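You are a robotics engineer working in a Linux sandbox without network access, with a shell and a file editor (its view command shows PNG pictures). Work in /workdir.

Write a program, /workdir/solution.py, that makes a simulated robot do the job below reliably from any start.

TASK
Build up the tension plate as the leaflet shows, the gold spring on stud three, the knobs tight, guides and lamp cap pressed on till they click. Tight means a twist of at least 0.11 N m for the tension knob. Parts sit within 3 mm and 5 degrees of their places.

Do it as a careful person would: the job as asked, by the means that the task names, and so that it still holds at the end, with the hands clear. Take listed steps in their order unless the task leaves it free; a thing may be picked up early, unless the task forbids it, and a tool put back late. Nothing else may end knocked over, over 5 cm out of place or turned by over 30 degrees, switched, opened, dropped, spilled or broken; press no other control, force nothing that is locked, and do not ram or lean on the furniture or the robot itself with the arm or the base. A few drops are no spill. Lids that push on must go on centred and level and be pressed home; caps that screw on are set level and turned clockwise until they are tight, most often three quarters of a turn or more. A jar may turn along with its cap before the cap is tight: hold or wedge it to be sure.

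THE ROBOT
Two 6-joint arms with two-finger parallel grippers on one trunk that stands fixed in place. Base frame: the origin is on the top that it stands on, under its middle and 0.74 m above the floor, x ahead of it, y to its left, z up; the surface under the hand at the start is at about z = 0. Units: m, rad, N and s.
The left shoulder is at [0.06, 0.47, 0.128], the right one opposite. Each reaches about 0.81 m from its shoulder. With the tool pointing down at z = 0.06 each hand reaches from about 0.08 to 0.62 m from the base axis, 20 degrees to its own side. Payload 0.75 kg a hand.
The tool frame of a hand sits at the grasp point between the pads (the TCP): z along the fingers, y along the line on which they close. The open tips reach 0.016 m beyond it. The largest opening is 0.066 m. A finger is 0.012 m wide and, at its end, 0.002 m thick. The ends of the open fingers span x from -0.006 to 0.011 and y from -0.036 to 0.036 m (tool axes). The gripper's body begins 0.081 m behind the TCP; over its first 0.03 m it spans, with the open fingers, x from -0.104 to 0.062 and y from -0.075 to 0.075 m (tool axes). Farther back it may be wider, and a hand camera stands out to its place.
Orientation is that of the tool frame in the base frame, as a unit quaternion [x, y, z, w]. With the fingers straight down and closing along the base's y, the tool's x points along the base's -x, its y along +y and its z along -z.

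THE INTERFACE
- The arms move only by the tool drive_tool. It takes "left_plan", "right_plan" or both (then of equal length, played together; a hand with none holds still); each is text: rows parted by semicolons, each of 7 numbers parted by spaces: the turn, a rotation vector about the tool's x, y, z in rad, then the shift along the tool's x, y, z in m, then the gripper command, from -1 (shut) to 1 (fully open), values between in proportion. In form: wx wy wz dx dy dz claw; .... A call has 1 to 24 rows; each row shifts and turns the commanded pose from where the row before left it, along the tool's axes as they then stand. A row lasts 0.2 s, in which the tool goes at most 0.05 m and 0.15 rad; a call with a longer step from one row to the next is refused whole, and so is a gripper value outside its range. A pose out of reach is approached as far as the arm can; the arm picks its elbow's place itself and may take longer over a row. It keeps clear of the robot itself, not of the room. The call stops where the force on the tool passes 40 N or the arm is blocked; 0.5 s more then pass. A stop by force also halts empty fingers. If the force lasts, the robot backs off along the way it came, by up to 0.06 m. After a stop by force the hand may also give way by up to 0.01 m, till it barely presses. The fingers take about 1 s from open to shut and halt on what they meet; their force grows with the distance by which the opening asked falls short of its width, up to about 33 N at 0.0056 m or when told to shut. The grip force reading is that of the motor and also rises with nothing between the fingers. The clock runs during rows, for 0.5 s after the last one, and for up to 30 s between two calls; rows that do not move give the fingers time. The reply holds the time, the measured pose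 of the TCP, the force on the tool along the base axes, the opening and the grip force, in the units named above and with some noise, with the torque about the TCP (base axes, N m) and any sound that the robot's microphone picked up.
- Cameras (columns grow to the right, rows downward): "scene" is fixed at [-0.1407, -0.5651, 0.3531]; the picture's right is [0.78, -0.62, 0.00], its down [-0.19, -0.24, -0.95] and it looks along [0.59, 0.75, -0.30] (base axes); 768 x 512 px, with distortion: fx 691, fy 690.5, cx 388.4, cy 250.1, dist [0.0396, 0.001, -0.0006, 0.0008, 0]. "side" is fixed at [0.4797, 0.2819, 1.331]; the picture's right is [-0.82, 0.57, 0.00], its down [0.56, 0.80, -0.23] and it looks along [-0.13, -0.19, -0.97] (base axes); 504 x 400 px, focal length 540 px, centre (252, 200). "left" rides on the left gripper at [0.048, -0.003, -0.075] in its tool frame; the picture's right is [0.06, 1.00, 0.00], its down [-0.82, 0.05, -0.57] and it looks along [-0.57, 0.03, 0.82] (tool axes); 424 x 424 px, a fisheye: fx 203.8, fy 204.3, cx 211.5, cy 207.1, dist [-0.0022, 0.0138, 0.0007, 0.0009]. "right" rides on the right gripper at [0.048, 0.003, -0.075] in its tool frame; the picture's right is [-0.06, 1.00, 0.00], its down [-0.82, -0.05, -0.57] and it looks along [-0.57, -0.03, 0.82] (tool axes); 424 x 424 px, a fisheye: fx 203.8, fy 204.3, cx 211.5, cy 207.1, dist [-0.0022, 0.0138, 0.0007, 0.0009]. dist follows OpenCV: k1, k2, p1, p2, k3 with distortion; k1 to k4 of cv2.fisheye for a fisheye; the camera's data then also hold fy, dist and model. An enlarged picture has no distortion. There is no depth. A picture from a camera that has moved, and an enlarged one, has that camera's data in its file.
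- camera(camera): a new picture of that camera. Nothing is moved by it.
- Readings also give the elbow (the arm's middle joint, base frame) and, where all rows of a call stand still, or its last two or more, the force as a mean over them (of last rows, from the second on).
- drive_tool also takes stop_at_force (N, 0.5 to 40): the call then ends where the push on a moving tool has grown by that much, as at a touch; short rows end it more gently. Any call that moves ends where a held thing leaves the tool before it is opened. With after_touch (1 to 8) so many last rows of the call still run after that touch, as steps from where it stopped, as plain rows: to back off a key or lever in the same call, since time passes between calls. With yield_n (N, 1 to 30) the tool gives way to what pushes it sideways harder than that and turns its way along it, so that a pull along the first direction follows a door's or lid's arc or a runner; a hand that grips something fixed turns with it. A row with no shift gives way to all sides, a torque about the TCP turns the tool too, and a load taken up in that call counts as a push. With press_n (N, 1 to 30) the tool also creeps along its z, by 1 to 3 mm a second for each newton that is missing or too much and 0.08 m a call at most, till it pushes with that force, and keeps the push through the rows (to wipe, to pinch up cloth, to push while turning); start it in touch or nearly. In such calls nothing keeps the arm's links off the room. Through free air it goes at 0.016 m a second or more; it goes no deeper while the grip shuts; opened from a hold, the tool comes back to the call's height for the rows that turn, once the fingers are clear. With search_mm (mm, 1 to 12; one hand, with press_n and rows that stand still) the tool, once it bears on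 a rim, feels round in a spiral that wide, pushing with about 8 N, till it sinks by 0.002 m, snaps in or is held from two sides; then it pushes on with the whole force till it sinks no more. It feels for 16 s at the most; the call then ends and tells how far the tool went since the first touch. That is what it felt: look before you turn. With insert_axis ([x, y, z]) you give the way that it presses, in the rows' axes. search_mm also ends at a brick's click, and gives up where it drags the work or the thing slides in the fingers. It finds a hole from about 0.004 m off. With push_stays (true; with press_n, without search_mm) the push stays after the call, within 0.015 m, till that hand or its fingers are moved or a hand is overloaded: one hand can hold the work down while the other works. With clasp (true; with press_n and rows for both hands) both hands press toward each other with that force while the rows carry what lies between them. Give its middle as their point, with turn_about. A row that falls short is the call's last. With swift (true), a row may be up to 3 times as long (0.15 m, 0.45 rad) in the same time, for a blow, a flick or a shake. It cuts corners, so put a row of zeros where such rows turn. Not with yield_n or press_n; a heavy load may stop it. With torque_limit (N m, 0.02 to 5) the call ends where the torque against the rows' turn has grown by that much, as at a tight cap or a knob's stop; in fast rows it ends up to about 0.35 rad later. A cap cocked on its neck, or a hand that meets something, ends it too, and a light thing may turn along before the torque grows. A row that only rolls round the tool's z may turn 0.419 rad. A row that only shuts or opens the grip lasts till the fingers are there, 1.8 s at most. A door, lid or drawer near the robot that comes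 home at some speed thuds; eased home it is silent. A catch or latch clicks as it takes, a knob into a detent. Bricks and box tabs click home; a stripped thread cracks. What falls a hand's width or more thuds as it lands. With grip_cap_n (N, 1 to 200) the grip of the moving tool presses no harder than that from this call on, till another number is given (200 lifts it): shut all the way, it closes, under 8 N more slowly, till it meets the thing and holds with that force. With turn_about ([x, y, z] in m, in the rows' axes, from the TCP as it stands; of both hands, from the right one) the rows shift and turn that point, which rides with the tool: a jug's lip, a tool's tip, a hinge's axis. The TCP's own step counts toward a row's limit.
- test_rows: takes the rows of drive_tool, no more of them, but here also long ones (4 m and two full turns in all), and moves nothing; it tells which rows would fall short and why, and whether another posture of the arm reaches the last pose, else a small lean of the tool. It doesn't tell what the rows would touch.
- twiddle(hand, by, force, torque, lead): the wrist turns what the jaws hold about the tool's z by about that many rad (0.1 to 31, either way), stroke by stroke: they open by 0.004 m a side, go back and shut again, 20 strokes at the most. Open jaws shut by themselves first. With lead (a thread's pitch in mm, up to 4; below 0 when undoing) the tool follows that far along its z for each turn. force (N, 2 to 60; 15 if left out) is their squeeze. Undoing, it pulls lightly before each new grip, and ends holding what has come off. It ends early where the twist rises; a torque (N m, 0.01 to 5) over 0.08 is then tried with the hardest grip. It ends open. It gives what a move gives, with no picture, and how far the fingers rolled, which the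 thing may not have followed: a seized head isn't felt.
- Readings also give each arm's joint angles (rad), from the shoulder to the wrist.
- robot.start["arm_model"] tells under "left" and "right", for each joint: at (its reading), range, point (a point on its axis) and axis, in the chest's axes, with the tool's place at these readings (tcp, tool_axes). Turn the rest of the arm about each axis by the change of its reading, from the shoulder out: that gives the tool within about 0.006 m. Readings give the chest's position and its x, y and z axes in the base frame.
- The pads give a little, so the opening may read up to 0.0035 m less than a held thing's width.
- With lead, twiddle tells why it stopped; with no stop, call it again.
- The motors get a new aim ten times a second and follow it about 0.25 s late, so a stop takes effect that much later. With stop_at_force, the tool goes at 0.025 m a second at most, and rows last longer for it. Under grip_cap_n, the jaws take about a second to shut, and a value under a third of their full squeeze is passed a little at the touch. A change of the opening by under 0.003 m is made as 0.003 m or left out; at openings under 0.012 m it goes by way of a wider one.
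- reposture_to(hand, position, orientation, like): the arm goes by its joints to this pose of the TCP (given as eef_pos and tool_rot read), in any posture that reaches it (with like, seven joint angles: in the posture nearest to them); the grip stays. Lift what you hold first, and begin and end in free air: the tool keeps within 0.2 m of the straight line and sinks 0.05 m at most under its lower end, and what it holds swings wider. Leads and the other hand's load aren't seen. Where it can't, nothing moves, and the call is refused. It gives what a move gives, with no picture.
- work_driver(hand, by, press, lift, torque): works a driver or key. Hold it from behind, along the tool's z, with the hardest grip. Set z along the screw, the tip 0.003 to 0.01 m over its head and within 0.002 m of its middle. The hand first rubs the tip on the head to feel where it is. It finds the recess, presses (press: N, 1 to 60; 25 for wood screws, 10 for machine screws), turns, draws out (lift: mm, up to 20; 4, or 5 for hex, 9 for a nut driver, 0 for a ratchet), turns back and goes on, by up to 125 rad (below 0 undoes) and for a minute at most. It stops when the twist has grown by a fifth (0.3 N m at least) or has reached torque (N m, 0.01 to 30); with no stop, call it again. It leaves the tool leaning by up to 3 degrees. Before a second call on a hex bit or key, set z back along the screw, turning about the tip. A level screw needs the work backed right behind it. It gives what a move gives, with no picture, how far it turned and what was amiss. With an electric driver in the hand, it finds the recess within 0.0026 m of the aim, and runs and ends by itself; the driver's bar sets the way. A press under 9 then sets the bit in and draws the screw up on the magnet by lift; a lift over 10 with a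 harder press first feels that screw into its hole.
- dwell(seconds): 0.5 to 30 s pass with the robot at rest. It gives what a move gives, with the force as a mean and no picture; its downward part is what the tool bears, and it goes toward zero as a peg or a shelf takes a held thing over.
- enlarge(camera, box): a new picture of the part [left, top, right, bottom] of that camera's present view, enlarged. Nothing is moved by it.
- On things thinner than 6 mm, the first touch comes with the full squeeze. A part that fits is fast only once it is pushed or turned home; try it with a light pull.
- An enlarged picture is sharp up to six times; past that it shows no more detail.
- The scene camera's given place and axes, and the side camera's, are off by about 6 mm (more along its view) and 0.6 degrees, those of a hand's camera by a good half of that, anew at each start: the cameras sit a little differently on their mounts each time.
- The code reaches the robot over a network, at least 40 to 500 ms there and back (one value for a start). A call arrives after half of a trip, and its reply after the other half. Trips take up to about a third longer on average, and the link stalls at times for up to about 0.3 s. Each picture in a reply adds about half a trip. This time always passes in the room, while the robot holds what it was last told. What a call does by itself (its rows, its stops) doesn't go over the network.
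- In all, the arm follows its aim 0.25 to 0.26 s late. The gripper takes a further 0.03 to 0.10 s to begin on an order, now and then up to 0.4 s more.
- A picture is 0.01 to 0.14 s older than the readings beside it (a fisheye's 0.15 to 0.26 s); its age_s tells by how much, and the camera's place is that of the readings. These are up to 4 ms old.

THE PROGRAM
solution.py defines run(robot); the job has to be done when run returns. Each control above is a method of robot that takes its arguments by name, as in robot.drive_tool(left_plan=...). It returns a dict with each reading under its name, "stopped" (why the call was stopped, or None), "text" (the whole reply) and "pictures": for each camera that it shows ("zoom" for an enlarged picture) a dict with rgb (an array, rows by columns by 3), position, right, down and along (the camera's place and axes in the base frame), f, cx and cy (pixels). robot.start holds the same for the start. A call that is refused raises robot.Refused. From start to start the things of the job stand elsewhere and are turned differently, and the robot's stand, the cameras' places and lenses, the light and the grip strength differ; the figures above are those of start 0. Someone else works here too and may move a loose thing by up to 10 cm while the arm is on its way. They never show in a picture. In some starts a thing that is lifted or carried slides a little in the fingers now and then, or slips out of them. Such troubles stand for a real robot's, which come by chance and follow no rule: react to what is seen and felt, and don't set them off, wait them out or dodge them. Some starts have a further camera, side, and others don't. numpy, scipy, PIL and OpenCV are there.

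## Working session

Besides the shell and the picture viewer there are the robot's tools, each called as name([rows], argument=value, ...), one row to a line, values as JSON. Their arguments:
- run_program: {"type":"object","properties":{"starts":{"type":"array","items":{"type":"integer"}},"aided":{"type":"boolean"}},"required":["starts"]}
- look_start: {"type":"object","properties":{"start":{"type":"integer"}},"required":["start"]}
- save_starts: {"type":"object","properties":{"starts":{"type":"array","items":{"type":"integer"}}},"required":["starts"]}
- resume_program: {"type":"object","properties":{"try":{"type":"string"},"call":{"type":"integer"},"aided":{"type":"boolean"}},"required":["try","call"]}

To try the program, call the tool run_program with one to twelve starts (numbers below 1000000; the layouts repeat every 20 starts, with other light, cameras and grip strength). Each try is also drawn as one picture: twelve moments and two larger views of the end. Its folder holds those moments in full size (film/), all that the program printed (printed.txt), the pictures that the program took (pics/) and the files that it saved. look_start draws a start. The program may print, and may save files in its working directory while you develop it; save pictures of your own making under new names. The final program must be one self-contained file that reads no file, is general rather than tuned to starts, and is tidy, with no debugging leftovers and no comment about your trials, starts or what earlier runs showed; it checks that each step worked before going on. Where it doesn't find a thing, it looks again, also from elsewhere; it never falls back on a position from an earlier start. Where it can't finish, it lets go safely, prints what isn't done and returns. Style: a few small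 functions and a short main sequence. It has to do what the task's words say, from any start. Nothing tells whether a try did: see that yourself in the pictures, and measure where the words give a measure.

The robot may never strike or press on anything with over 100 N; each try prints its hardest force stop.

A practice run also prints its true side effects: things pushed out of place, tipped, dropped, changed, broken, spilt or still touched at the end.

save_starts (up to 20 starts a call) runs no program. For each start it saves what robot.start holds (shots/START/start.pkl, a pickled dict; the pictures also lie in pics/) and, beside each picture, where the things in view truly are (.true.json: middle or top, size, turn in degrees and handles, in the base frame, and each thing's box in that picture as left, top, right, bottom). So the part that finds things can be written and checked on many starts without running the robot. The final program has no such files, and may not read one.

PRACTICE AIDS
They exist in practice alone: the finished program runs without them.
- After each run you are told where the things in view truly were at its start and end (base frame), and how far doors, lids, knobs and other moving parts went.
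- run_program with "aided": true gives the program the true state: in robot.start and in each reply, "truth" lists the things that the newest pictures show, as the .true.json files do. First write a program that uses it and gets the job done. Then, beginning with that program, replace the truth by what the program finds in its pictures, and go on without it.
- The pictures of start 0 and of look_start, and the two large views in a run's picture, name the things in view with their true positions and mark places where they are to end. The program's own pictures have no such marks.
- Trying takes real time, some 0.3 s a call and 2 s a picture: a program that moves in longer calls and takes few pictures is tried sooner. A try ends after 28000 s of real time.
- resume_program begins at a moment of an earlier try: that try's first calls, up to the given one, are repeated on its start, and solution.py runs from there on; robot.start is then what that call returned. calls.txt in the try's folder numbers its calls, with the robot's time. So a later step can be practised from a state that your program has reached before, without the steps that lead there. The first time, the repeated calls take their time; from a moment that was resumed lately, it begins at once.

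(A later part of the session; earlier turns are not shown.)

```bash
cd /workdir && cat dev/e_parts.py dev/f_plan.py
```

```text
# ---------------------------------------------------------------- the parts

class Kind:
    """A round part. Its outline and the circles on its top and bottom are given as (radius, height) in mm from the
    end that goes down; hold is the height at which the fingertips take it."""

    def __init__(self, name, colour, outline, top, bottom, hold):
        self.name, self.colour, self.hold = name, colour, hold / 1000
        self.rings = [(r / 1000, h / 1000, side) for side, rings in ((1, top), (-1, bottom)) for r, h in rings]
        self.outline = np.array([(0, outline[0][1]), *outline, (0, outline[-1][1])]) / 1000
        self.radius, self.height = self.outline.max(0)
        self.middle, self.opening = UP * self.height / 2, 2 * self.radius + .014

    def edges(self, eye):
        """Points and tangents of the edges that are seen from `eye`, all in the part's own frame."""
        points, tangents = self.silhouette(eye)
        for r, h, side in self.rings:
            if angle(eye - UP * h, UP * side) < 1:
                a = np.linspace(0, 2 * np.pi, int(r * 5000) + 12, endpoint=False)
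                points = np.vstack([points, np.c_[r * np.cos(a), r * np.sin(a), h + 0 * a]])
                tangents = np.vstack([tangents, np.c_[-np.sin(a), np.cos(a), 0 * a]])
        return points, tangents

    def silhouette(self, eye):
        (r, h), rho, phi = self.outline.T, np.hypot(*eye[:2]), np.arctan2(eye[1], eye[0])
        nr, nh = unit(np.c_[np.diff(h), -np.diff(r)]).T
        rows = []
        for k in range(1, len(r) - 1):
            a = np.linspace(0, 2 * np.pi, int(r[k] * 7000), endpoint=False)
            facing = [nr[j] * (rho * np.cos(a) - r[k]) + nh[j] * (eye[2] - h[k]) for j in (k - 1, k)]
            rows += [(r[k], h[k], b, nr[k - 1] + nr[k], nh[k - 1] + nh[k], -np.sin(phi + b), np.cos(phi + b), 0)
                     for b in a[facing[0] * facing[1] < 0]]
            graze = (r[k] - nh[k] * (eye[2] - h[k]) / nr[k]) / rho if abs(nr[k]) > .01 else 2
            if abs(graze) < 1:
                n = int(np.hypot(r[k + 1] - r[k], h[k + 1] - h[k]) * 1000 * min(1, 1.5 * rho / np.linalg.norm(eye)))
                rows += [(r[k] + (r[k + 1] - r[k]) * t, h[k] + (h[k + 1] - h[k]) * t, b, nr[k], nh[k],
                          -nh[k] * np.cos(phi + b), -nh[k] * np.sin(phi + b), nr[k])
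                         for t in (np.arange(n) + .5) / max(n, 1) for b in (np.arccos(graze), -np.arccos(graze))]
        rows = np.array(rows)
        c, s = np.cos(phi + rows[:, 2]), np.sin(phi + rows[:, 2])
        points, tangents = np.c_[rows[:, 0] * c, rows[:, 0] * s, rows[:, 1]], rows[:, 5:]
        rays = unit(points - eye)
        out = unit(np.cross(rays, tangents))
        side = np.sign((out * np.c_[rows[:, 3] * c, rows[:, 3] * s, rows[:, 4]]).sum(1))[:, None]
        beside = (points + .0002 * out * side)[:, None] + rays[:, None] * np.arange(-.03, .03, .0005)[:, None]
        free = ~(np.hypot(beside[..., 0], beside[..., 1]) < np.interp(beside[..., 2], h[1:-1], r[1:-1], 0, 0)).any(1)
        return points[free], (tangents * side)[free]


WASHER = Kind('felt washer', 'red', [(13, 0), (13, 4)], [(13, 4)], [], -1.5)
DISC = Kind('tension disc', 'blue', [(16, 0), (16, .6), (13, 4), (16, 7.4), (16, 8)], [(16, 8)], [(16, 0)], -1)
SEAT = Kind('spring seat', 'neutral', [(13, 0), (13, 8)], [(13, 8), (3.3, 2.1)], [(13, 0), (3.6, 0)], 0)
SPRING = Kind('silver spring', 'neutral', [(5.95, .7), (5.95, 17.3)], [(5.95, 17.3)], [(5.95, .7)], 9.5)
GOLD = Kind('gold spring', 'gold', [(5.95, .7), (5.95, 17.3)], [(5.95, 17.3)], [(5.95, .7)], 9.5)
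KNOB = Kind('tension knob', 'neutral', [(12, 0), (12, 15.5), (10.1, 18.5)], [(10.1, 18.5)], [(12, 0), (3.6, 0)], 5)
GUIDE = Kind('thread guide', 'neutral', [(2, 0), (2.7, 1), (2.7, 10), (6.5, 10.01), (6.5, 14), (4.9, 16), (6.5, 18),
                                         (6.5, 26.1), (5.7, 26.9)], [], [], 14)
CAP = Kind('lamp cap', 'green', [(9.5, 0), (9.5, 9), (8.75, 13.8), (6.1, 17.1), (3.1, 19.2)], [(8.75, 13.8)],
           [(9.5, 0), (6.5, 0)], 4)
EITHER_WAY_UP = (WASHER, DISC, SPRING, GOLD)


def tones(view, rgb):
    """Log colour ratios red/green and green/blue and the log brightness, all relative to the plate's."""
    L = np.log(np.maximum(rgb, 0) / view.arm.white + .02)
    return L[..., 0] - L[..., 1], L[..., 1] - L[..., 2], L.mean(-1)


def colour_masks(a, b):
    masks = {'red': (a > .65) & (b < .25), 'blue': b < -.35, 'green': (a < -.35) & (b > .15),
             'gold': (b > .7) & (a < .55) & (a > 0)}
    wood = cv2.medianBlur(np.clip((a + b) * 400, 70, 200).astype(np.uint8), 61) / 400
    tinted = cv2.dilate((masks['blue'] | masks['green']).astype(np.uint8), np.ones((9, 9)))
    masks['neutral'] = (a + b < .42 * wood) & (tinted == 0)
    return masks


def name_blob(colour, width, length, shade):
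    """The kind of part that a blob of this colour, size (mm) and brightness against its ground is."""
    if colour == 'neutral':
        if shade < -.27 and width > 16:
            return KNOB
        if width > 21:
            return SEAT
        return GUIDE if shade > .12 and length > 22 else SPRING
    kind = {'red': WASHER, 'blue': DISC, 'green': CAP, 'gold': GOLD}[colour]
    return kind if length > 1400 * kind.radius else None


def spot_parts(view, around=None, reach=.26):
    """Small things that stand out from the wood, as (kind, place, slant of the view on it)."""
    eye, grid = view.eye[:3, 3], np.arange(-reach, reach, .001)
    plane = frame(p=[*(eye if around is None else around)[:2], .02])
    rgb, valid = view.plan(plane, grid, grid)
    a, b, light = tones(view, rgb)
    found = []
    for colour, mask in colour_masks(a, b).items():
        mask = cv2.morphologyEx((mask & valid).astype(np.uint8), cv2.MORPH_CLOSE, np.ones((3, 3)))
        for contour in cv2.findContours(mask, cv2.RETR_EXTERNAL, cv2.CHAIN_APPROX_NONE)[0]:
            (u, v), size, _ = cv2.minAreaRect(contour)
            if min(size) < 7 or max(size) > 44:
                continue
            blob = cv2.drawContours(np.zeros_like(mask), [cv2.convexHull(contour)], -1, 1, -1)
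            ring = cv2.dilate(blob, np.ones((17, 17))) > cv2.dilate(blob, np.ones((7, 7)))
            warmth, ground = np.median((a + b)[blob > 0]), np.median((a + b)[ring])
            if valid[ring].mean() < .8 or not .12 < ground < .7 or abs(warmth - ground) < .17:
                continue
            kind = name_blob(colour, *sorted(size), np.median(light[blob > 0]) - np.median(light[ring]))
            place = carry(plane, [grid[0] + u / 1000, grid[0] + v / 1000, 0])
            if kind:
                found.append((kind, place, angle(place - eye, -UP)))
    return found


def colour_step(inner, outer):
    """How clearly two colours differ; a mere shadow counts little."""
    d = np.log((np.maximum(outer, 0) + 12) / (np.maximum(inner, 0) + 12))
    light = d.mean(-1, keepdims=True)
    return np.sqrt(np.square(d - light).sum(-1) / .02 ** 2 + (light[..., 0] / .1) ** 2)


def pixels_per_mm(view, T):
    return view.lens['f'] / np.linalg.norm(T[:3, 3]) / 1000


def outline_scores(view, kind, pose, shifts):
    """How well edges support the part's outline when its pose is moved by each of these base-frame shifts."""
    T = inv(view.eye) @ pose
    points, tangents = (e[::2] for e in kind.edges(inv(T)[:3, 3]))
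    step = edge_normals(view, T, points, tangents)[1] * max(1, .7 * pixels_per_mm(view, T))
    uv = project(view.lens, carry(T, points) + (shifts @ view.eye[:3, :3])[:, None])
    rating = colour_step(view.sample(uv - step), view.sample(uv + step))
    return (rating / (rating + 6)).mean(1)


def fit_part(views, kind, pose, doubt):
    """Refine a part's base-frame pose on each view in turn; also gives the share of its edges that was found."""
    shares = []
    for view in views:
        T = inv(view.eye) @ pose
        scale = pixels_per_mm(view, T)
        T, doubt, on = fit_edges(view, T, lambda T: kind.edges(inv(T)[:3, 3]), colour_step, doubt,
                                 [max(1.5, mm * scale) for mm in (1.2, .8, .5, .4)], .08 * scale)
        pose, doubt = view.eye @ T, doubt + spread(.0005, .002)
        shares.append(on.mean())
    return pose, np.mean(shares)


def match_part(views, kind, poses, span, axes=np.eye(3), tilt=.02):
    """The best fit within `span` (along these axes) of any of the poses, and the share of its edges found."""
    grid = np.array(list(product(*[np.arange(-round(s / step), round(s / step) + 1) * step
                                   for s, step in zip(span, (.001, .001, .002))])))
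    scores = np.array([sum(outline_scores(view, kind, pose, grid @ axes.T) for view in views) for pose in poses])
    scores -= .03 * np.square(grid / span).sum(1)
    fits = []
    for k in np.argsort(-scores.max(1))[:3]:
        doubt = spread(0, (.2, .08, 1e-4) if abs(poses[k][2, 2]) < .5 and len(poses) > 1 else (tilt, tilt, 1e-4))
        shift = poses[k][:3, :3].T @ axes * span / 2
        doubt[:3, :3] = shift @ shift.T
        fits.append(fit_part(views, kind, frame(p=axes @ grid[scores[k].argmax()]) @ poses[k], doubt))
    return max(fits, key=lambda fit: fit[1])


def track_part(view, kind, pose, span, tilt=.02):
    """Find a part again in one view, which tells little of shifts along its line of sight."""
    sight = unit(carry(pose, kind.middle) - view.eye[:3, 3])
    across = unit(np.cross(view.eye[:3, 1], sight))
    return match_part([view], kind, [pose], [span, span, .0009], np.c_[across, np.cross(sight, across), sight], tilt)


def resting(kind, place, axis):
    """The pose of a part with its middle at `place` and its upper end along `axis`."""
    side = unit(np.cross(UP, axis)) if abs(axis[2]) < .9 else np.array([0., 1., 0.])
    R = np.c_[np.cross(side, axis), side, axis]
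    return frame(R, place - R @ kind.middle)


def attitudes(kind):
    """The directions in which the upper end of a loose part may point."""
    lying = [np.array([np.cos(yaw), np.sin(yaw), 0]) for yaw in YAWS]
    if kind in EITHER_WAY_UP:
        return [UP] + lying[:12] * (kind is not WASHER)
    return [UP] * (kind is not GUIDE) + [-UP] + lying


def crossing(views, places):
    """The point nearest to the lines of sight on these places."""
    eyes = [view.eye[:3, 3] for view in views]
    across = [np.eye(3) - np.outer(unit(p - eye), unit(p - eye)) for p, eye in zip(places, eyes)]
    return np.linalg.solve(sum(across), sum(A @ eye for A, eye in zip(across, eyes)))


# ---------------------------------------------------------------- planning

DEGREES = np.arange(-180, 180, 5)
PITCHES = np.array([frame(DOWN @ rot([0, pitch, 0])) for pitch in np.radians(DEGREES)])
SPINS = np.array([frame(rot(UP * yaw)) for yaw in YAWS])
POOR_VIEW = np.maximum(-DEGREES, 0) / 4  # the cost of fitting a part with the camera on the low side
RELAY_COST = 7
Route = namedtuple('Route', 'cost picker pick_pitch fitter fit_pitch')


class Bench:
    """The arms and what is known of the things around them."""

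    def __init__(self, robot):
        self.arms = [Arm(robot, 'left'), Arm(robot, 'right')]
        self.plate = None
        self.loose = []  # (kind, place) of the parts still to be fitted

    def use(self, arm):
        """Take the other arm out of this one's way."""
        self.arms[self.arms[0] is arm].park()
        return arm

    def clearance(self, poses):
        """How far the hand stays from everything but the thing between its fingers."""
        posts = [(*p[:2], .018, .086) for p in carry(self.plate, STUDS)]
        posts += [(*p[:2], .012, .05) for p in carry(self.plate, [*HOLES, LAMP])]
        posts += [(*p[:2], kind.radius + .004, p[2] + .014) for kind, p in self.loose]
        room, tips, P = room_around(poses), carry(poses, GRIP[None])[:, 0], carry(poses, np.vstack([BODY, FINGERS]))
        for x, y, radius, top in posts:
            gaps = np.maximum(np.hypot(P[..., 0] - x, P[..., 1] - y) - radius, P[..., 2] - top).min(1)
            room = np.minimum(room, np.where(flat_distance(tips, [x, y, 0]) < .02, 1, gaps))
        return room

    def cost(self, arm, poses):
        """How awkward each of these tool poses is: 0 is easy, and it is infinite if it can't be taken."""
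        flat = poses.reshape(-1, 4, 4)
        slope = np.abs(flat[:, 2, 1])
        cost = np.where(slope < .3, (lean(flat) + slope) / .1, np.inf)
        some = lean(flat) < .72
        cost[~some] = np.inf
        if some.any():
            room = self.clearance(flat[some])
            cost[some] += arm.strain(flat[some]) + np.where(room < 0, np.inf, np.maximum(.015 - room, 0) / .003)
        return cost.reshape(poses.shape[:-2])

    def easiest(self, arm, poses):
        cost = self.cost(arm, poses)
        if cost.min() == np.inf:
            raise Trouble(f'the {arm.side} arm finds no way to reach there')
        return poses.reshape(-1, 4, 4)[cost.argmin()]


def lean(poses):
    return np.arccos(np.clip(-poses[..., 2, 2], -1, 1))


def lowest_tip(poses, opening):
    """The height of the lowest corner of the fingertips."""
    return carry(poses, cube(GRIP, np.array([.005, opening / 2, 0])))[..., 2].min(-1)


def grips_at(height):
    """Tool poses in a part's frame with the fingertips on its axis, by their pitch to it and their turn about it."""
    return frame(p=UP * height) @ SPINS @ PITCHES[:, None] @ frame(p=-GRIP)


def grips(kind, pose):
    """Tool poses that take a resting part; unless it is upright they leave its upper end free for the other hand."""
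    lying = abs(pose[2, 2]) < .7
    hold = .001 if lying else kind.hold if pose[2, 2] > 0 else .0065
    poses = pose @ grips_at(hold)
    poses[..., 2, 3] += carry(pose, UP * hold)[2] - .0037 * lying - lowest_tip(poses, kind.opening)
    return poses


def grip_costs(bench, kind, pose):
    """The cost of the easiest grip, by arm and pitch."""
    poses = grips(kind, pose)
    return np.array([np.where(lean(poses) < .62, bench.cost(arm, poses), np.inf).min(1) for arm in bench.arms])


def route(bench, take, put, upright):
    """The cheapest way with these grip costs: in one grip if the part is upright, else from hand to hand."""
    if upright:
        k, pitch = np.unravel_index((take + put).argmin(), take.shape)
        return Route((take + put).min(), bench.arms[k], pitch, bench.arms[k], pitch)
    return min((Route(take[k].min() + put[1 - k].min(), bench.arms[k], take[k].argmin(), bench.arms[1 - k], put[1 - k].argmin())
                for k in (0, 1)), key=lambda way: way.cost)


def relay(bench, kind, pose, take, put, spots):
    """The cheapest way to a set-down on one of the spots, counting the way on from there, and the pose at the spot."""
    lying = abs(pose[2, 2]) < .7
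    options = []
    for spot, axis in product(spots, attitudes(GUIDE)[1::4] if lying else [pose[:3, 2]]):
        stage = resting(kind, spot + UP * (kind.radius if lying else kind.height / 2), axis)
        between = grip_costs(bench, kind, stage)
        way = route(bench, take, between, True)
        options.append((way._replace(cost=way.cost + RELAY_COST + route(bench, between, put, axis[2] > .7).cost), stage))
    return min(options, key=lambda option: option[0].cost, default=(Route(np.inf, *[None] * 4), None))


def free_spots(arm):
    """Some places in the middle of the bench where the wood is bare and flat."""
    grid, spots = np.arange(-.2, .2, .002), []
    plane = frame(p=[.28, 0, .01])
    arm.travel(hanging([.28, .048 * arm.sign, .255], arm.sign * np.pi / 2))
    view = arm.look()
    rgb, valid = view.plan(plane, grid, grid)
    a, b, light = tones(view, cv2.GaussianBlur(rgb, (0, 0), .8))
    step = sum(cv2.morphologyEx(t, cv2.MORPH_GRADIENT, np.ones((4, 4))) for t in (a, b, .4 * light))
    bare = valid & (step < .12) & (a + b > .12)
    room = cv2.distanceTransform(bare.astype(np.uint8), cv2.DIST_L2, 5) * .002
    X, Y = np.meshgrid(grid, grid)
    places = carry(plane, np.dstack([X, Y, 0 * X - .004]))
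    room *= (places[..., 0] > .14) & (places[..., 0] < .44)
    dbg_save('spots', (view, rgb, step, room.copy()))
    while room.max() > .026 and len(spots) < 12:
        spots.append(places.reshape(-1, 3)[room.argmax()])
        room *= flat_distance(places, spots[-1]) > .04
    return spots


def meeting(giver, taker, kind, pitch):
    """Where the giver should hold the part for the taker, and the taker's grip in the part's frame."""
    holds = grips_at(kind.hold)[pitch]
    R = (giver.load @ holds)[:, :3, :3]
    misfit = np.abs(R[:, 1, 1]) if kind.radius > .009 else 1 - np.abs(R[:, 1, 1]) + np.maximum(R[:, 2, 0], 0)
    turns = np.array([frame(R) for R in Rotation.random(4000, random_state=0).as_matrix()])
    best = (np.inf, None, None)
    for hold, x, y in product(holds[misfit < misfit.min() + .02], (.24, .3, .36), (-.06, 0, .06)):
        gives = frame(p=[x, y, .22]) @ turns @ frame(p=-GRIP)
        takes = gives @ giver.load @ hold
        cost = 2 * lean(takes) / .1 + lean(gives) / .1
        for arm, poses in ((giver, gives), (taker, takes), (taker, takes @ frame(p=-.1 * UP))):
            apart = (poses[:, 1, 2] * arm.sign < .05) & (room_around(poses) > .04)
            cost += np.where(apart, arm.strain(poses), np.inf)
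        if cost.min() < best[0]:
            best = (cost.min(), gives[cost.argmin()], hold)
    if best[0] == np.inf:
        raise Trouble(f'the hands find no way to pass on the {kind.name}')
    return best[1:]
```

```bash
cd /workdir && cat dev/g_hand.py dev/h_job.py dev/x_dbg.py dev/exp10.py
```

```text
# ---------------------------------------------------------------- finding parts

def note_parts(bench, views):
    """Add the parts that these views show to the bench's list, each as it is seen from most nearly above."""
    for kind, place, slant in sorted((part for view in views for part in spot_parts(view)), key=lambda part: part[2]):
        known = any(flat_distance(place, p) < .025 for _, p in bench.loose)
        if not known and slant < .62 and .1 < place[0] < .56 and abs(place[1]) < .58:
            bench.loose.append((kind, place))


def survey(bench):
    bench.loose = []
    note_parts(bench, [view for arm in bench.arms for view in sweep(bench.use(arm))])


def lookout(bench, place):
    """An arm and a pose over the place in which it can roll its wrist both ways."""
    leans = [np.zeros(3)] + [by * np.array([np.cos(a), np.sin(a), 0]) for by in (.15, .3, .45, .6) for a in YAWS[::2]]
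    poses = np.array([turned(hanging(place, yaw), by, place) for by in leans for yaw in YAWS[::2]]) @ frame(p=-.095 * UP)
    rolled = poses[:, None] @ np.array([frame(rot(UP * roll)) for roll in np.linspace(-1.3, 1.3, 5)])
    free = bench.clearance(rolled.reshape(-1, 4, 4)).reshape(-1, 5).min(1) > .005
    cost = np.array([np.where(free & (np.abs(arm.rough_postures(poses)[:, 5]) < 1.4), arm.strain(poses), np.inf)
                     + lean(poses) / .1 + flat_distance(place, arm.shoulder) for arm in bench.arms])
    if cost.min() == np.inf:
        raise Trouble('a part lies where no camera can see it closely')
    k, best = np.unravel_index(cost.argmin(), cost.shape)
    return bench.use(bench.arms[k]), poses[best]


def look_twice(arm, T, place):
    """Two close pictures of a place from either side, by a roll of the wrist about the pose T."""
    arm.claw = 1.
    arm.travel(T @ frame(rot(-1.3 * UP)))
    first = arm.look(cube(place, .02))
    arm.must(arm.roll(2.6))
    return [first, arm.look(cube(place, .02))]


def measure(bench, kind, place):
    """The pose of the part of this kind at about this place, or None if it isn't there."""
    views = look_twice(*lookout(bench, place), place)
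    seen = [min(spot_parts(view, place, .06), key=lambda part: flat_distance(part[1], place), default=None) for view in views]
    if None in seen or kind not in [part[0] for part in seen]:
        dbg('not seen', kind.name, place * 1e3, [s and s[0].name for s in seen])
        return None
    middle, span = crossing(views, [part[1] for part in seen]), np.array([.004, .004, .008])
    fits = [match_part(views, kind, [resting(kind, middle, axis) for axis in axes], span)
            for axes in (attitudes(kind)[:1], attitudes(kind)[1:]) if axes]
    pose, share = max(fits, key=lambda fit: fit[1] + .08 * (fit[0][2, 2] > .9))
    dbg('measured', kind.name, 'spot', place * 1e3, 'foot', pose[:3, 3] * 1e3, 'axis', pose[:3, 2], np.array([f[1] for f in fits]))
    axis = UP * np.sign(pose[2, 2]) if abs(pose[2, 2]) > .7 else unit(pose[:3, 2] * [1, 1, 0])
    return resting(kind, carry(pose, kind.middle), axis) if share > .3 else None


def find(bench, kind, near):
    """The pose of a loose part of this kind. If none is where it was seen, the bench is searched again."""
    for search in range(3):
        if search:
            survey(bench)
        for part in sorted((part for part in bench.loose if part[0] is kind), key=lambda part: flat_distance(part[1], near)):
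            bench.loose = [other for other in bench.loose if other is not part]
            pose = measure(bench, *part)
            if pose is not None:
                return pose
    raise Trouble(f'no {kind.name} was found')


# ---------------------------------------------------------------- handling parts

def check_load(arm, kind, tilt=.015):
    """Measure how the part lies in the fingers; it is trouble if they don't hold it."""
    view = arm.look(cube(carry(arm.pose @ arm.load, kind.middle), .016))
    expected = view.tool @ arm.load
    pose, share = track_part(view, kind, expected, .004, tilt)
    dbg('   load', kind.name, (inv(view.tool) @ pose)[:3, 3] * 1e3, 'change', gap(expected, pose) * [1e3, 1e3, 1e3, 57, 57, 57], round(share, 2), arm.reading('opening'))
    dbg_save('load', (view, kind, expected, pose))
    if share < .22 or not .002 < arm.reading('opening') < 2 * kind.radius + .003:
        raise Trouble(f'the {kind.name} is not held properly')
    arm.load = inv(view.tool) @ pose


def grasp(arm, kind, pose, T, way):
    """Come along `way` to the tool pose T, corrected by a last look at the part, and shut the fingers on it."""
    arm.claw = kind.opening / .033 - 1
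    arm.travel(frame(p=-.03 * way) @ T)
    view = arm.look(cube(carry(pose, kind.middle), .02))
    seen, share = track_part(view, kind, pose, .006)
    by = carry(seen, kind.middle) - carry(pose, kind.middle)
    dbg('  grasp', arm.side, 'lean', round(np.degrees(lean(T))), 'stretch', round(np.linalg.norm(arm.wrist(T)), 3), 'moved', by * 1e3, round(share, 2))
    dbg_save('grasp', (view, kind, pose, seen))
    if share < .22:
        raise Trouble(f'the {kind.name} is no longer where it was')
    stopped = arm.close_in(GRIP, carry(T, GRIP) + by, (18, 11, 6, 2, 0, 0), 12, way)
    dbg('   at', (carry(arm.pose, GRIP) - carry(T, GRIP) - by) * 1e3, stopped and 'STOP')
    arm.set_jaws(0, 20 if kind is WASHER else 200)
    load = inv(arm.pose) @ frame(p=by) @ pose
    arm.load = resting_in_hand(load, kind)


def resting_in_hand(load, kind):
    """A part's pose in the tool frame once the pads have centred it and squared it up."""
    axis = unit(load[:3, 2] * [1, kind.height < kind.radius, 1])
    across = unit(np.cross([0, 1, 0], axis))
    R = np.c_[across, np.cross(axis, across), axis]
    return frame(R, carry(load, kind.middle) * [1, 0, 1] - R @ kind.middle)


def pick(bench, arm, kind, pose, pitch):
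    grasp(arm, kind, pose, bench.easiest(bench.use(arm), grips(kind, pose)[pitch]), -UP)
    arm.withdraw(UP * .05)
    check_load(arm, kind)


def release(arm, kind, way=UP):
    arm.set_jaws(kind.opening)
    arm.load = None
    arm.withdraw(way * .05)


def set_down(bench, arm, kind, stage):
    """Lower the held part to about this pose until it rests on the wood, and let go."""
    T = bench.easiest(arm, stage @ SPINS @ inv(arm.load))
    arm.travel(raised(T, .035))
    check_load(arm, kind)
    for _ in range(5):
        height = arm.pose[2, 3]
        left = height - T[2, 3] + .012
        stopped = arm.shift(-UP * left, rows=int(left / .003) + 1, stop_at_force=5)
        dbg('   touch', (arm.pose @ arm.load)[:3, 3] * 1e3, arm.reading('ft_force'), stopped and 'STOP')
        if not stopped or height - arm.pose[2, 3] < .002:
            break
    bench.loose.append((kind, carry(arm.pose @ arm.load, kind.middle)))
    release(arm, kind)


def hand_over(giver, taker, kind, pitch):
    """Pass the part to the other hand, which takes it by its upper end."""
    G, hold = meeting(giver, taker, kind, pitch)
    giver.move(raised(giver.pose, .2 - giver.pose[2, 3]), G)
    check_load(giver, kind)
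    pose = giver.pose @ giver.load
    T = pose @ hold @ frame(p=-.09 * UP)
    dbg('  meet', giver.side, G[:3, 3], np.degrees(giver.q), np.degrees(taker.rough_postures(T[None])[0]))
    T = T @ frame(rot(-UP * (taker.rough_postures(T[None]) * taker.mirror)[0, 5]))
    views = look_twice(taker, T, carry(pose, kind.middle))
    seen, share = match_part(views, kind, [pose], np.full(3, .006), tilt=.03)
    dbg('   offered', gap(pose, seen) * [1e3, 1e3, 1e3, 57, 57, 57], round(share, 2))
    dbg_save('offer', (views, kind, pose, seen))
    if share < .22:
        raise Trouble(f'the {kind.name} can not be seen in the other hand')
    grasp(taker, kind, seen, seen @ hold, (seen @ hold)[:3, 2])
    release(giver, kind, -giver.pose[:3, 2])
    giver.park()
    check_load(taker, kind)


def refit_plate(bench, arm):
    """Measure the plate anew from where the hand is, so that both are known in the same terms."""
    view = arm.look()
    T, _, sides = fit_plate(view, bench.plate, spread((.005, .005, .001), (.003, .003, .03)), (6, 4, 3, 2, 1.5, 1.5))
    dbg('   plate', gap(bench.plate, view.eye @ T) * 1e3, sides)
    if min(sides[::2].max(), sides[1::2].max()) > .3:
        P = view.eye @ T
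        bench.plate = frame(rot(UP * np.arctan2(P[1, 0], P[0, 0])), P[:3, 3])
        return True
    return False


def rim_in_view(bench, arm, poses):
    """For each tool pose, the share of the plate's long and short sides that its camera sees past the fingers."""
    P = np.array([carry(inv(T @ arm.mount) @ bench.plate, RIM) for T in poses])
    u, v = np.moveaxis(project(arm.lens, P) - [arm.lens['cx'], arm.lens['cy']], -1, 0)
    seen = (np.hypot(u, v) < 195) & (v < -10)
    sides = np.array([seen[:, RIM_ALONG @ d > .5].mean(1) for d in ([1, 0, 0], [-1, 0, 0], [0, 1, 0], [0, -1, 0])])
    return np.minimum(sides[:2].max(0), sides[2:].max(0))


def insert(bench, arm, step):
    """Bring the held part over its stud or hole and down as far as it goes lightly."""
    def options(height):
        return bench.plate @ frame(p=step.site + UP * height) @ SPINS @ inv(arm.load)

    over = options(step.gate + .016)
    cost = bench.cost(arm, options(step.foot)) + bench.cost(arm, over) + 8 * np.maximum(.8 - rim_in_view(bench, arm, over), 0)
    spin = cost.argmin()
    if cost[spin] == np.inf:
        raise Trouble(f'the {step.kind.name} can not be brought to its place')
    arm.travel(options(.06)[spin])
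    refit_plate(bench, arm)
    dbg('  insert', arm.side, 'cost', round(cost[spin], 1), 'stretch', round(np.linalg.norm(arm.wrist(over[spin])), 3), 'rim', round(rim_in_view(bench, arm, over)[spin], 2))
    for attempt in range(4):
        if step.gate < .03 or attempt:
            arm.move(options(step.gate + .018)[spin])
            refit_plate(bench, arm)
        check_load(arm, step.kind, .05 if attempt else .015)
        foot = arm.load[:3, 3]
        gate = carry(bench.plate, step.site + UP * step.gate)
        arm.close_in(foot, gate, (11, 8, 6, 4, 2, 1))
        dbg('   gate', (carry(arm.pose, foot) - gate) * 1e3, 'tilt', (arm.pose @ arm.load)[:2, 2] * 57)
        fingers = lowest_tip(arm.pose, step.kind.opening) - carry(arm.pose, foot)[2]
        depth = step.gate - max(step.foot + .0008, step.floor - fingers)
        gaps = [-mm for mm in (2, 5, 9, 16, 24, 31, 36) if mm < depth * 1000 - 2] + [-depth * 1000] * 2
        stopped = arm.close_in(foot, gate, gaps, 8)
        reached = gate[2] - carry(arm.pose, foot)[2]
        dbg('   down', (carry(arm.pose, foot) - gate) * 1e3, 'of', round(depth * 1e3, 1), arm.reading('ft_force'), stopped and 'STOP')
        if reached > min(depth - .001, .005):
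            return
        arm.withdraw(UP * .03)
    raise Trouble(f'the {step.kind.name} would not go on')


# ---------------------------------------------------------------- the job

Step = namedtuple('Step', 'kind site foot gate floor')
STEPS = ([Step(WASHER, site, 0, STUD_HEIGHT, .0008) for site in STUDS]
         + [Step(DISC, site, .004, STUD_HEIGHT, .0008) for site in STUDS]
         + [Step(SEAT, site, .012, STUD_HEIGHT, .0128) for site in STUDS]
         + [Step(kind, site, .014, STUD_HEIGHT, .0215) for kind, site in zip((SPRING, SPRING, GOLD), STUDS)]
         + [Step(KNOB, site, .038, STUD_HEIGHT, 0) for site in STUDS]
         + [Step(GUIDE, site, -.01, 0, .001) for site in HOLES]
         + [Step(CAP, LAMP, 0, .01, .001)])


def fetch(bench, step):
    """Get a part for this step into the hand that will fit it, by way of the bench or the other hand if need be."""
    kind, goal = step.kind, bench.plate @ frame(p=step.site + UP * step.foot)
    near = goal[:3, 3]
    for relays in range(3):
        pose = find(bench, kind, near)
        take, put = grip_costs(bench, kind, pose), grip_costs(bench, kind, goal) + POOR_VIEW
        way, stage = route(bench, take, put, pose[2, 2] > .7), None
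        dbg(' route', round(way.cost, 1), way.picker.side, DEGREES[way.pick_pitch], way.fitter.side, DEGREES[way.fit_pitch], 'least', round(take.min() + put.min(), 1))
        if way.cost > take.min() + put.min() + RELAY_COST + 3 + 10 * relays:
            spots = free_spots(bench.use(bench.arms[take.min(1).argmin()]))
            way, stage = min((way, None), relay(bench, kind, pose, take, put, spots), key=lambda option: option[0].cost)
            dbg(' relay', len(spots), round(way.cost, 1), way.picker.side, DEGREES[way.pick_pitch], stage is not None and stage[:3, 2:].T.ravel())
        if way.cost == np.inf:
            break
        pick(bench, way.picker, kind, pose, way.pick_pitch)
        if stage is None:
            if way.fitter is not way.picker:
                hand_over(way.picker, way.fitter, kind, way.fit_pitch)
            return way.fitter
        set_down(bench, way.picker, kind, stage)
        near = stage[:3, 3]
    raise Trouble(f'the {kind.name} is out of reach')


def inspect(bench, arm, step, rise=.006):
    """How far above its final height the step's part sits on the plate, or None if it isn't there."""
    refit_plate(bench, arm)
    pose = bench.plate @ frame(p=step.site + UP * step.foot)
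    view = arm.look(cube(carry(pose, step.kind.middle), .02))
    seen, share = match_part([view], step.kind, [pose], np.array([.001, .001, rise]))
    dbg('  inspect', step.kind.name, gap(pose, seen) * [1e3, 1e3, 1e3, 57, 57, 57], round(share, 2))
    dbg_save('inspect', (view, step.kind, pose, seen))
    return (seen[2, 3] - pose[2, 3]) if share > .25 else None


def prepare(bench):
    """Find the plate and the parts, and calibrate both arms on the plate."""
    views = []
    for arm in bench.arms:
        arm.park()
    for arm in bench.arms[::-1]:
        views += sweep(bench.use(arm))
        if not measure_mount(arm):
            raise Trouble('the fingertips could not be seen')
    plate = find_plate(views)
    if plate is None:
        raise Trouble('the plate was not found')
    calibration = Calibration(bench.arms, plate)
    for arm in bench.arms:
        calibration.extend(bench.use(arm))
    bench.plate = calibration.plate
    note_parts(bench, views)
    bench.views, bench.calibration = views, calibration


# ---- development only
import pickle, time, os
np.set_printoptions(precision=2, suppress=True, linewidth=200)
class Counting:
    def __init__(s, robot): s._r = robot; s.start = robot.start; s.Refused = robot.Refused; s.n = 0; s.log = []
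    def __getattr__(s, name):
        if name.startswith('_'): raise AttributeError(name)
        f = getattr(s._r, name)
        def call(**kw):
            r = f(**kw); s.n += 1
            s.log.append((s.n, name, kw, {k: v for k, v in r.items() if k != 'pictures'}))
            return r
        return call
    def __getstate__(s): return {'n': s.n, 'start': s.start, 'log': []}
    def __setstate__(s, d): s.__dict__.update(d)
def _vget(s):
    d = dict(s.__dict__); d.pop('rgb'); return d
def _vset(s, d):
    s.__dict__.update(d); s.rgb = cv2.GaussianBlur(s.lens['rgb'].astype(np.float32), (0, 0), .6)
View.__getstate__ = _vget; View.__setstate__ = _vset
class _P(pickle.Pickler):
    def persistent_id(s, o):
        if isinstance(o, type) and o.__name__ in ('View', 'Arm', 'Calibration', 'Counting', 'Bench', 'Step'): return o.__name__
        if type(o).__name__ == 'Kind': return [k for k, v in globals().items() if v is o and k.isupper()][0]
class _U(pickle.Unpickler):
    def persistent_load(s, n): return globals()[n]
def save(o, f):
    with open(f, 'wb') as h: _P(h).dump(o)
def load(f):
    with open(f, 'rb') as h: return _U(h).load()
def fix_white(D):
    for a in D['arms']:
        if hasattr(a,'white'): continue
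        cs=[]
        for v in D['views']:
            if v.arm is not a: continue
            r,ok=v.plan(D['cal'].plate,np.arange(-.1,.1,.005),np.arange(-.05,.05,.005)); ok&=r.max(2)>90
            if ok.sum()>100: cs.append(np.median(r[ok],0))
        a.white=np.median(cs,0)
def box(p,w): return p+np.array([[x,y,z] for x in(-w,w) for y in(-w,w) for z in(-w/2,w/2)])*[1,1,1]
def say(a,tag): dbg(tag,a.reply['t'],'tips',carry(a.pose,GRIP)*1e3,'F',a.reading('ft_force'),'open',a.reading('opening'),'grip',a.reading('grasp_force'),extra(a))

_R = [None]
def dbg(*a):
    r = _R[0]
    print(f'[{r.n} {next((l[3]["t"] for l in r.log[::-1] if "t" in l[3]), 0):.0f}]' if r is not None and r.log else '', *a, file=open('dbg.txt', 'a'))
def old_bench(robot, f):
    D = load(f); fix_white(D); b = Bench.__new__(Bench); b.arms = D['arms']; b.plate = D['cal'].plate; b.loose = []
    for a in b.arms: a.robot = robot; a.load = None; a.clicks = 0; a.mirror = np.array([-a.sign, 1, 1, -a.sign, 1, -a.sign])
    note_parts(b, D['views'])
    return b
def wake(robot, f):
    b = load(f)
    for a in b.arms: a.robot = robot
    return b
def keep(bench):
    import copy
    b = copy.copy(bench); b.__dict__.pop('debug', None); b.__dict__.pop('views', None); b.__dict__.pop('calibration', None)
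    save(b, f'state{_R[0].n}.pkl')

def extra(a): return [l for l in a.reply['text'].split('\n') if not l.startswith(('left', 'right', 'chest', 't:', 'stops so', 'truth'))]

import copy
_S = []
def _freeze(o):
    if isinstance(o, View):
        v = View.__new__(View); v.__dict__.update(o.__dict__); v.arm = copy.copy(o.arm); v.arm.robot = None; v.arm.reply = None
        v.arm.lens = {k: x for k, x in v.arm.lens.items() if k != 'rgb'}; v.rgb = None
        return v
    return type(o)(map(_freeze, o)) if type(o) in (list, tuple) else o
def dbg_save(tag, o):
    if _R[0] is not None: _S.append((_R[0].n, tag, _freeze(o)))
def dump(robot):
    pickle.dump(robot.log, open('log.pkl', 'wb')); save(_S, 'seen.pkl')
def over(bench, arm, step):
    def options(height):
        return bench.plate @ frame(p=step.site + UP * height) @ SPINS @ inv(arm.load)
    o = options(step.gate + .016)
    spin = (bench.cost(arm, options(step.foot)) + bench.cost(arm, o) + 8 * np.maximum(.8 - rim_in_view(bench, arm, o), 0)).argmin()
    arm.travel(options(.06)[spin]); refit_plate(bench, arm)
    for k in range(3):
        arm.move(options(step.gate + .018)[spin]); refit_plate(bench, arm); check_load(arm, GUIDE)
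        foot = arm.load[:3, 3]; gate = carry(bench.plate, step.site + UP * step.gate)
        def st(tag): dbg('   ', tag, (carry(arm.pose, foot) - gate) * 1e3, 'tilt', (arm.pose @ arm.load)[:2, 2] * 57, arm.wrench - free, extra(arm))
        arm.close_in(foot, gate, (11, 8, 6, 4, 2)); free = arm.wrench
        st('gate'); stopped = arm.close_in(foot, gate, (0, -1.5, -3), 5); st('in')
        if carry(arm.pose, foot)[2] - gate[2] < -.002: return foot, gate, st, free
        arm.withdraw(UP * .02)
    raise Trouble('not in')
def toppress(bench, arm, step):
    top = carry(bench.plate, step.site + UP * (step.foot + step.kind.height))
    T = bench.easiest(arm, frame(p=top) @ SPINS @ PITCHES[:, None] @ frame(p=-GRIP))
    arm.claw = -1; arm.travel(raised(T, .035)); arm.set_jaws(0); refit_plate(bench, arm)
    top = carry(bench.plate, step.site + UP * (step.foot + step.kind.height))
    arm.close_in(GRIP, top, (20, 14, 10), 10); free = arm.wrench
    def st(tag): dbg('   top', tag, (carry(arm.pose, GRIP) - top) * 1e3, arm.wrench - free, extra(arm))
    arm.close_in(GRIP, top, (8, 6, 4, 2, 0, -2), 5); st('touch'); c = arm.clicks
    for f in (8, 13, 18, 23, 28):
        arm.bear(f, GRIP, free); st(f)
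        if arm.clicks > c: break
    arm.bear(0, GRIP, free); st(0)
    arm.withdraw(UP * .05); arm.set_jaws(.04); inspect(bench, arm, step)
def one(bench, mode, step):
    arm = fetch(bench, step); c = arm.clicks
    foot, gate, st, free = over(bench, arm, step)
    dbg('MODE', mode)
    if mode == 'wiggle':
        arm.bear(8, foot, free); st('bear 8')
        for w in ((1, 0), (-2, 0), (1, 0), (0, 1), (0, -2), (0, 1)):
            arm.drive([np.r_[np.array(w) * .0125, 0, 0, 0, 0]] * 2, hold=2, turn_about=(foot - UP * .003).tolist()); st(f'wiggle {w}')
            arm.bear(8, foot, free); st('bear 8')
    if mode != 'drop':
        for f in (8, 12, 16, 20, 24, 28, 32):
            if arm.clicks > c or carry(arm.pose, GRIP)[2] - gate[2] < .0008: break
            arm.bear(f, foot, free); st(f'bear {f}')
        arm.bear(0, foot, free); st('unload')
    release(arm, GUIDE); inspect(bench, arm, step)
    if arm.clicks == c: toppress(bench, arm, step)
def run(robot):
    robot = _R[0] = Counting(robot); t0 = time.time()
    bench = Bench(robot)
    try:
        prepare(bench); keep(bench); dbg('real', time.time() - t0, [(k.name, p * 1e3) for k, p in bench.loose if k in (GUIDE, CAP)], len(bench.loose))
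        for mode, step in zip(('drop', 'bear', 'wiggle'), STEPS[-4:-1]):
            try: one(bench, mode, step)
            except Trouble as e:
                dbg('TROUBLE', e)
                for arm in bench.arms: arm.withdraw(UP * .05); arm.set_jaws(.066); arm.load = None
            dbg('real', time.time() - t0)
    finally:
        dump(robot)
```

View /workdir/start0/pics/000_scene.png

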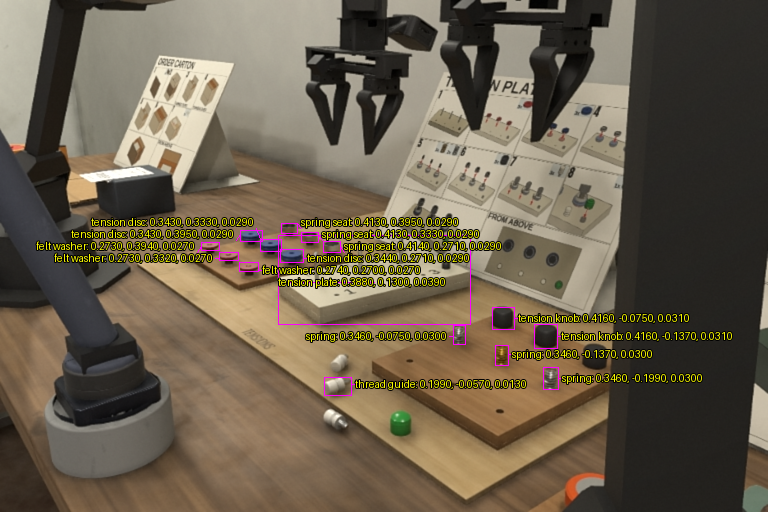

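```bash
cd /workdir && cat tmp/lib.py tmp/s2.py tmp/mont.py tmp/t1.py; python3 tmp/t1.py | head -60; ls runs/028_start3 runs/028_start3/pics | head -60; cat runs/028_start3/dbg.txt runs/028_start3/printed.txt | tail -20
```

```text
import sys,glob; sys.path+=['/workdir/tmp']
for _f in sorted(glob.glob('/workdir/dev/[a-h]_*.py'))+['/workdir/dev/x_dbg.py']: exec(compile(open(_f).read(),_f,'exec'))
from mont import mont
def bgr(v): return v.lens['rgb'][...,::-1].copy()
def dots(im,uv,c,r=1):
    for u in np.clip(uv,-999,1999): cv2.circle(im,(int(round(u[0]*8)),int(round(u[1]*8))),int(r*8),c,-1,cv2.LINE_AA,3)
def fix_white(D):
    for a in D['arms']:
        if hasattr(a,'white'): continue
        cs=[]
        for v in D['views']:
            if v.arm is not a: continue
            r,ok=v.plan(D['cal'].plate,np.arange(-.1,.1,.005),np.arange(-.05,.05,.005)); ok&=r.max(2)>90
            if ok.sum()>100: cs.append(np.median(r[ok],0))
        a.white=np.median(cs,0)
exec(open('tmp/lib.py').read())
S=load(sys.argv[1]+'/seen.pkl'); lo,hi=int(sys.argv[2]),int(sys.argv[3])
ims=[]
def draw(view,kind,poses,n):
    im=bgr(view)
    for P,c in zip(poses,((255,0,0),(0,255,0))):
        T=inv(view.eye)@P
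        pts,_=kind.edges(inv(T)[:3,3]); dots(im,project(view.lens,carry(T,pts)),c,.8)
    cv2.putText(im,str(n),(5,20),0,.7,(0,0,255),2); ims.append(cv2.resize(im,(424,424)))
for n,tag,d in S:
    if not lo<=n<=hi or (len(sys.argv)>4 and tag not in sys.argv[4]): continue
    if tag=='offer':
        for v in d[0]: draw(v,d[1],d[2:],n)
    if tag in('grasp','load','inspect'): draw(d[0],d[1],d[2:],f'{n} {tag}')
c=4 if len(ims)>3 else len(ims)
M=np.vstack([np.hstack([i for i in (ims+[ims[0]*0]*8)[k:k+c]]) for k in range(0,len(ims),c)])
cv2.imwrite('tmp/o.png',M if len(ims)<13 else cv2.resize(M,None,fx=.75,fy=.75,interpolation=cv2.INTER_AREA))
import sys, cv2, numpy as np
def mont(files, out, cols=2, scale=1.0, labels=None):
    ims=[]
    for i,f in enumerate(files):
        im=cv2.imread(f) if isinstance(f,str) else f
        if im is None: continue
        if scale!=1: im=cv2.resize(im,None,fx=scale,fy=scale,interpolation=cv2.INTER_AREA if scale<1 else cv2.INTER_CUBIC)
        im=im.copy()
        lab = labels[i] if labels else (f[-28:] if isinstance(f,str) else str(i))
        cv2.putText(im,str(lab),(4,14),cv2.FONT_HERSHEY_SIMPLEX,0.45,(0,255,255),1)
        ims.append(im)
    h=max(i.shape[0] for i in ims); w=max(i.shape[1] for i in ims)
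    rows=(len(ims)+cols-1)//cols
    M=np.zeros((rows*h,cols*w,3),np.uint8)
    for k,im in enumerate(ims):
        M[k//cols*h:k//cols*h+im.shape[0],k%cols*w:k%cols*w+im.shape[1]]=im
    cv2.imwrite(out,M)
if __name__=='__main__':
    mont(sys.argv[4:],sys.argv[1],int(sys.argv[2]),float(sys.argv[3]))
import json,glob,numpy as np
for s in range(20):
    th={}
    for f in glob.glob(f'shots/{s}/pics/*.true.json'):
        T=json.load(open(f)); T=T if isinstance(T,list) else T.get('things',T)
        for t in T: th[(t['name'],tuple(t['centre']))]=t
    out=[]
    for (n,c),t in th.items():
        if 'plate' in n: out.insert(0,f"P{c} yaw {t['yaw']} tilt {t.get('tilt')} z{t.get('foot_top_z')}")
        elif 'guide' in n or 'cap' in n: out.append(f"{n.split()[1][0]}({c[0]},{c[1]},{c[2]},y{t['yaw']:.0f},t{t.get('tilt')})")
    print(s,*out)
print({n for n,c in th})
0 P(0.388, 0.13, 0.039) yaw -6.0 tilt 0 z[0.006, 0.072] g(0.199,-0.057,0.013,y-2,t90)
1 P(0.383, 0.142, 0.039) yaw -176.0 tilt 0 z[0.006, 0.072] g(0.209,0.021,0.012,y125,t90)
2 P(0.326, 0.01, 0.039) yaw -87.0 tilt 0 z[0.006, 0.072] g(0.175,-0.248,0.006,y177,t90)
3 P(0.202, 0.036, 0.037) yaw 176.0 tilt 1 z[0.003, 0.072] g(0.199,-0.16,0.013,y-103,t90)
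4 P(0.355, 0.126, 0.039) yaw -5.0 tilt 0 z[0.006, 0.072] g(0.499,-0.185,0.012,y129,t90)
5 P(0.39, 0.201, 0.039) yaw 78.0 tilt 0 z[0.006, 0.072] g(0.167,0.172,0.006,y-40,t90)
6 P(0.374, 0.139, 0.039) yaw 112.0 tilt 0 z[0.006, 0.072] g(0.19,0.189,0.013,y-164,t90)
7 P(0.396, 0.079, 0.039) yaw 179.0 tilt 0 z[0.006, 0.072] g(0.496,-0.143,0.013,y131,t90)
8 P(0.378, 0.013, 0.039) yaw 72.0 tilt 0 z[0.006, 0.072] g(0.239,-0.342,0.006,y-78,t90)
9 P(0.305, 0.107, 0.039) yaw -21.0 tilt 0 z[0.006, 0.072] g(0.493,-0.191,0.012,y151,t90)
10 P(0.296, 0.009, 0.039) yaw 168.0 tilt 0 z[0.006, 0.072] g(0.354,-0.124,0.013,y-17,t90)
11 P(0.345, 0.2, 0.039) yaw -90.0 tilt 0 z[0.006, 0.072] g(0.498,0.179,0.012,y169,t90)
12 P(0.321, 0.142, 0.039) yaw 9.0 tilt 0 z[0.006, 0.072] g(0.504,0.087,0.013,y38,t90)
13 P(0.337, 0.054, 0.039) yaw -91.0 tilt 0 z[0.006, 0.072] g(0.484,-0.279,0.013,y98,t90)
14 P(0.345, 0.1, 0.039) yaw -90.0 tilt 0 z[0.006, 0.072] g(0.499,0.137,0.012,y-129,t90)
15 P(0.341, 0.105, 0.039) yaw -90.0 tilt 0 z[0.006, 0.072] g(0.287,-0.251,0.008,y-10,t98)
16 P(0.18, 0.161, 0.037) yaw 4.0 tilt 1 z[0.001, 0.072] g(0.497,0.089,0.013,y59,t90)
17 P(0.336, 0.221, 0.039) yaw -18.0 tilt 0 z[0.006, 0.072] g(0.491,0.181,0.013,y-166,t90)
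18 P(0.329, 0.216, 0.039) yaw -90.0 tilt 0 z[0.006, 0.072] g(0.421,0.111,0.013,y96,t90)
19 P(0.367, 0.161, 0.039) yaw -174.0 tilt 0 z[0.006, 0.072] g(0.515,0.219,0.013,y44,t90)
{'tension disc', 'tension knob', 'spring', 'spring seat', 'tension plate', 'thread guide', 'felt washer'}
runs/028_start3:
calls.txt
film
film.png
log.pkl
pics
printed.txt
seen.pkl
solution.py

runs/028_start3/pics:
000_left.json
000_left.png
000_right.json
000_right.png
000_scene.json
000_scene.png
000_side.json
000_side.png
005_right.json
005_right.png
008_right.json
008_right.png
010_right.json
010_right.png
013_right.json
013_right.png
015_right.json
015_right.png
018_right.json
018_right.png
019_zoom.json
019_zoom.png
024_left.json
024_left.png
027_left.json
027_left.png
029_left.json
029_left.png
032_left.json
032_left.png
034_left.json
034_left.png
037_left.json
037_left.png
038_zoom.json
038_zoom.png
Traceback (most recent call last):
  File "solution.py", line 1379, in run
    prepare(bench); keep(bench); dbg('real', time.time() - t0, [(k.name, p * 1e3) for k, p in bench.loose if k in (GUIDE, CAP)], len(bench.loose))
    ~~~~~~~^^^^^^^
  File "solution.py", line 1248, in prepare
    raise Trouble('the plate was not found')
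<run_path>.Trouble: the plate was not foundcat: runs/028_start3/dbg.txt: No such file or directory
```

```bash
cd /workdir && python3 tmp/mont.py tmp/o.png 5 0.75 runs/028_start3/pics/000_left.png runs/028_start3/pics/000_right.png $(ls runs/028_start3/pics/0[0-3][0-9]_{right,left}.png | grep -v 000_) runs/028_start3/pics/019_zoom.png
```

```text
(no output)
```

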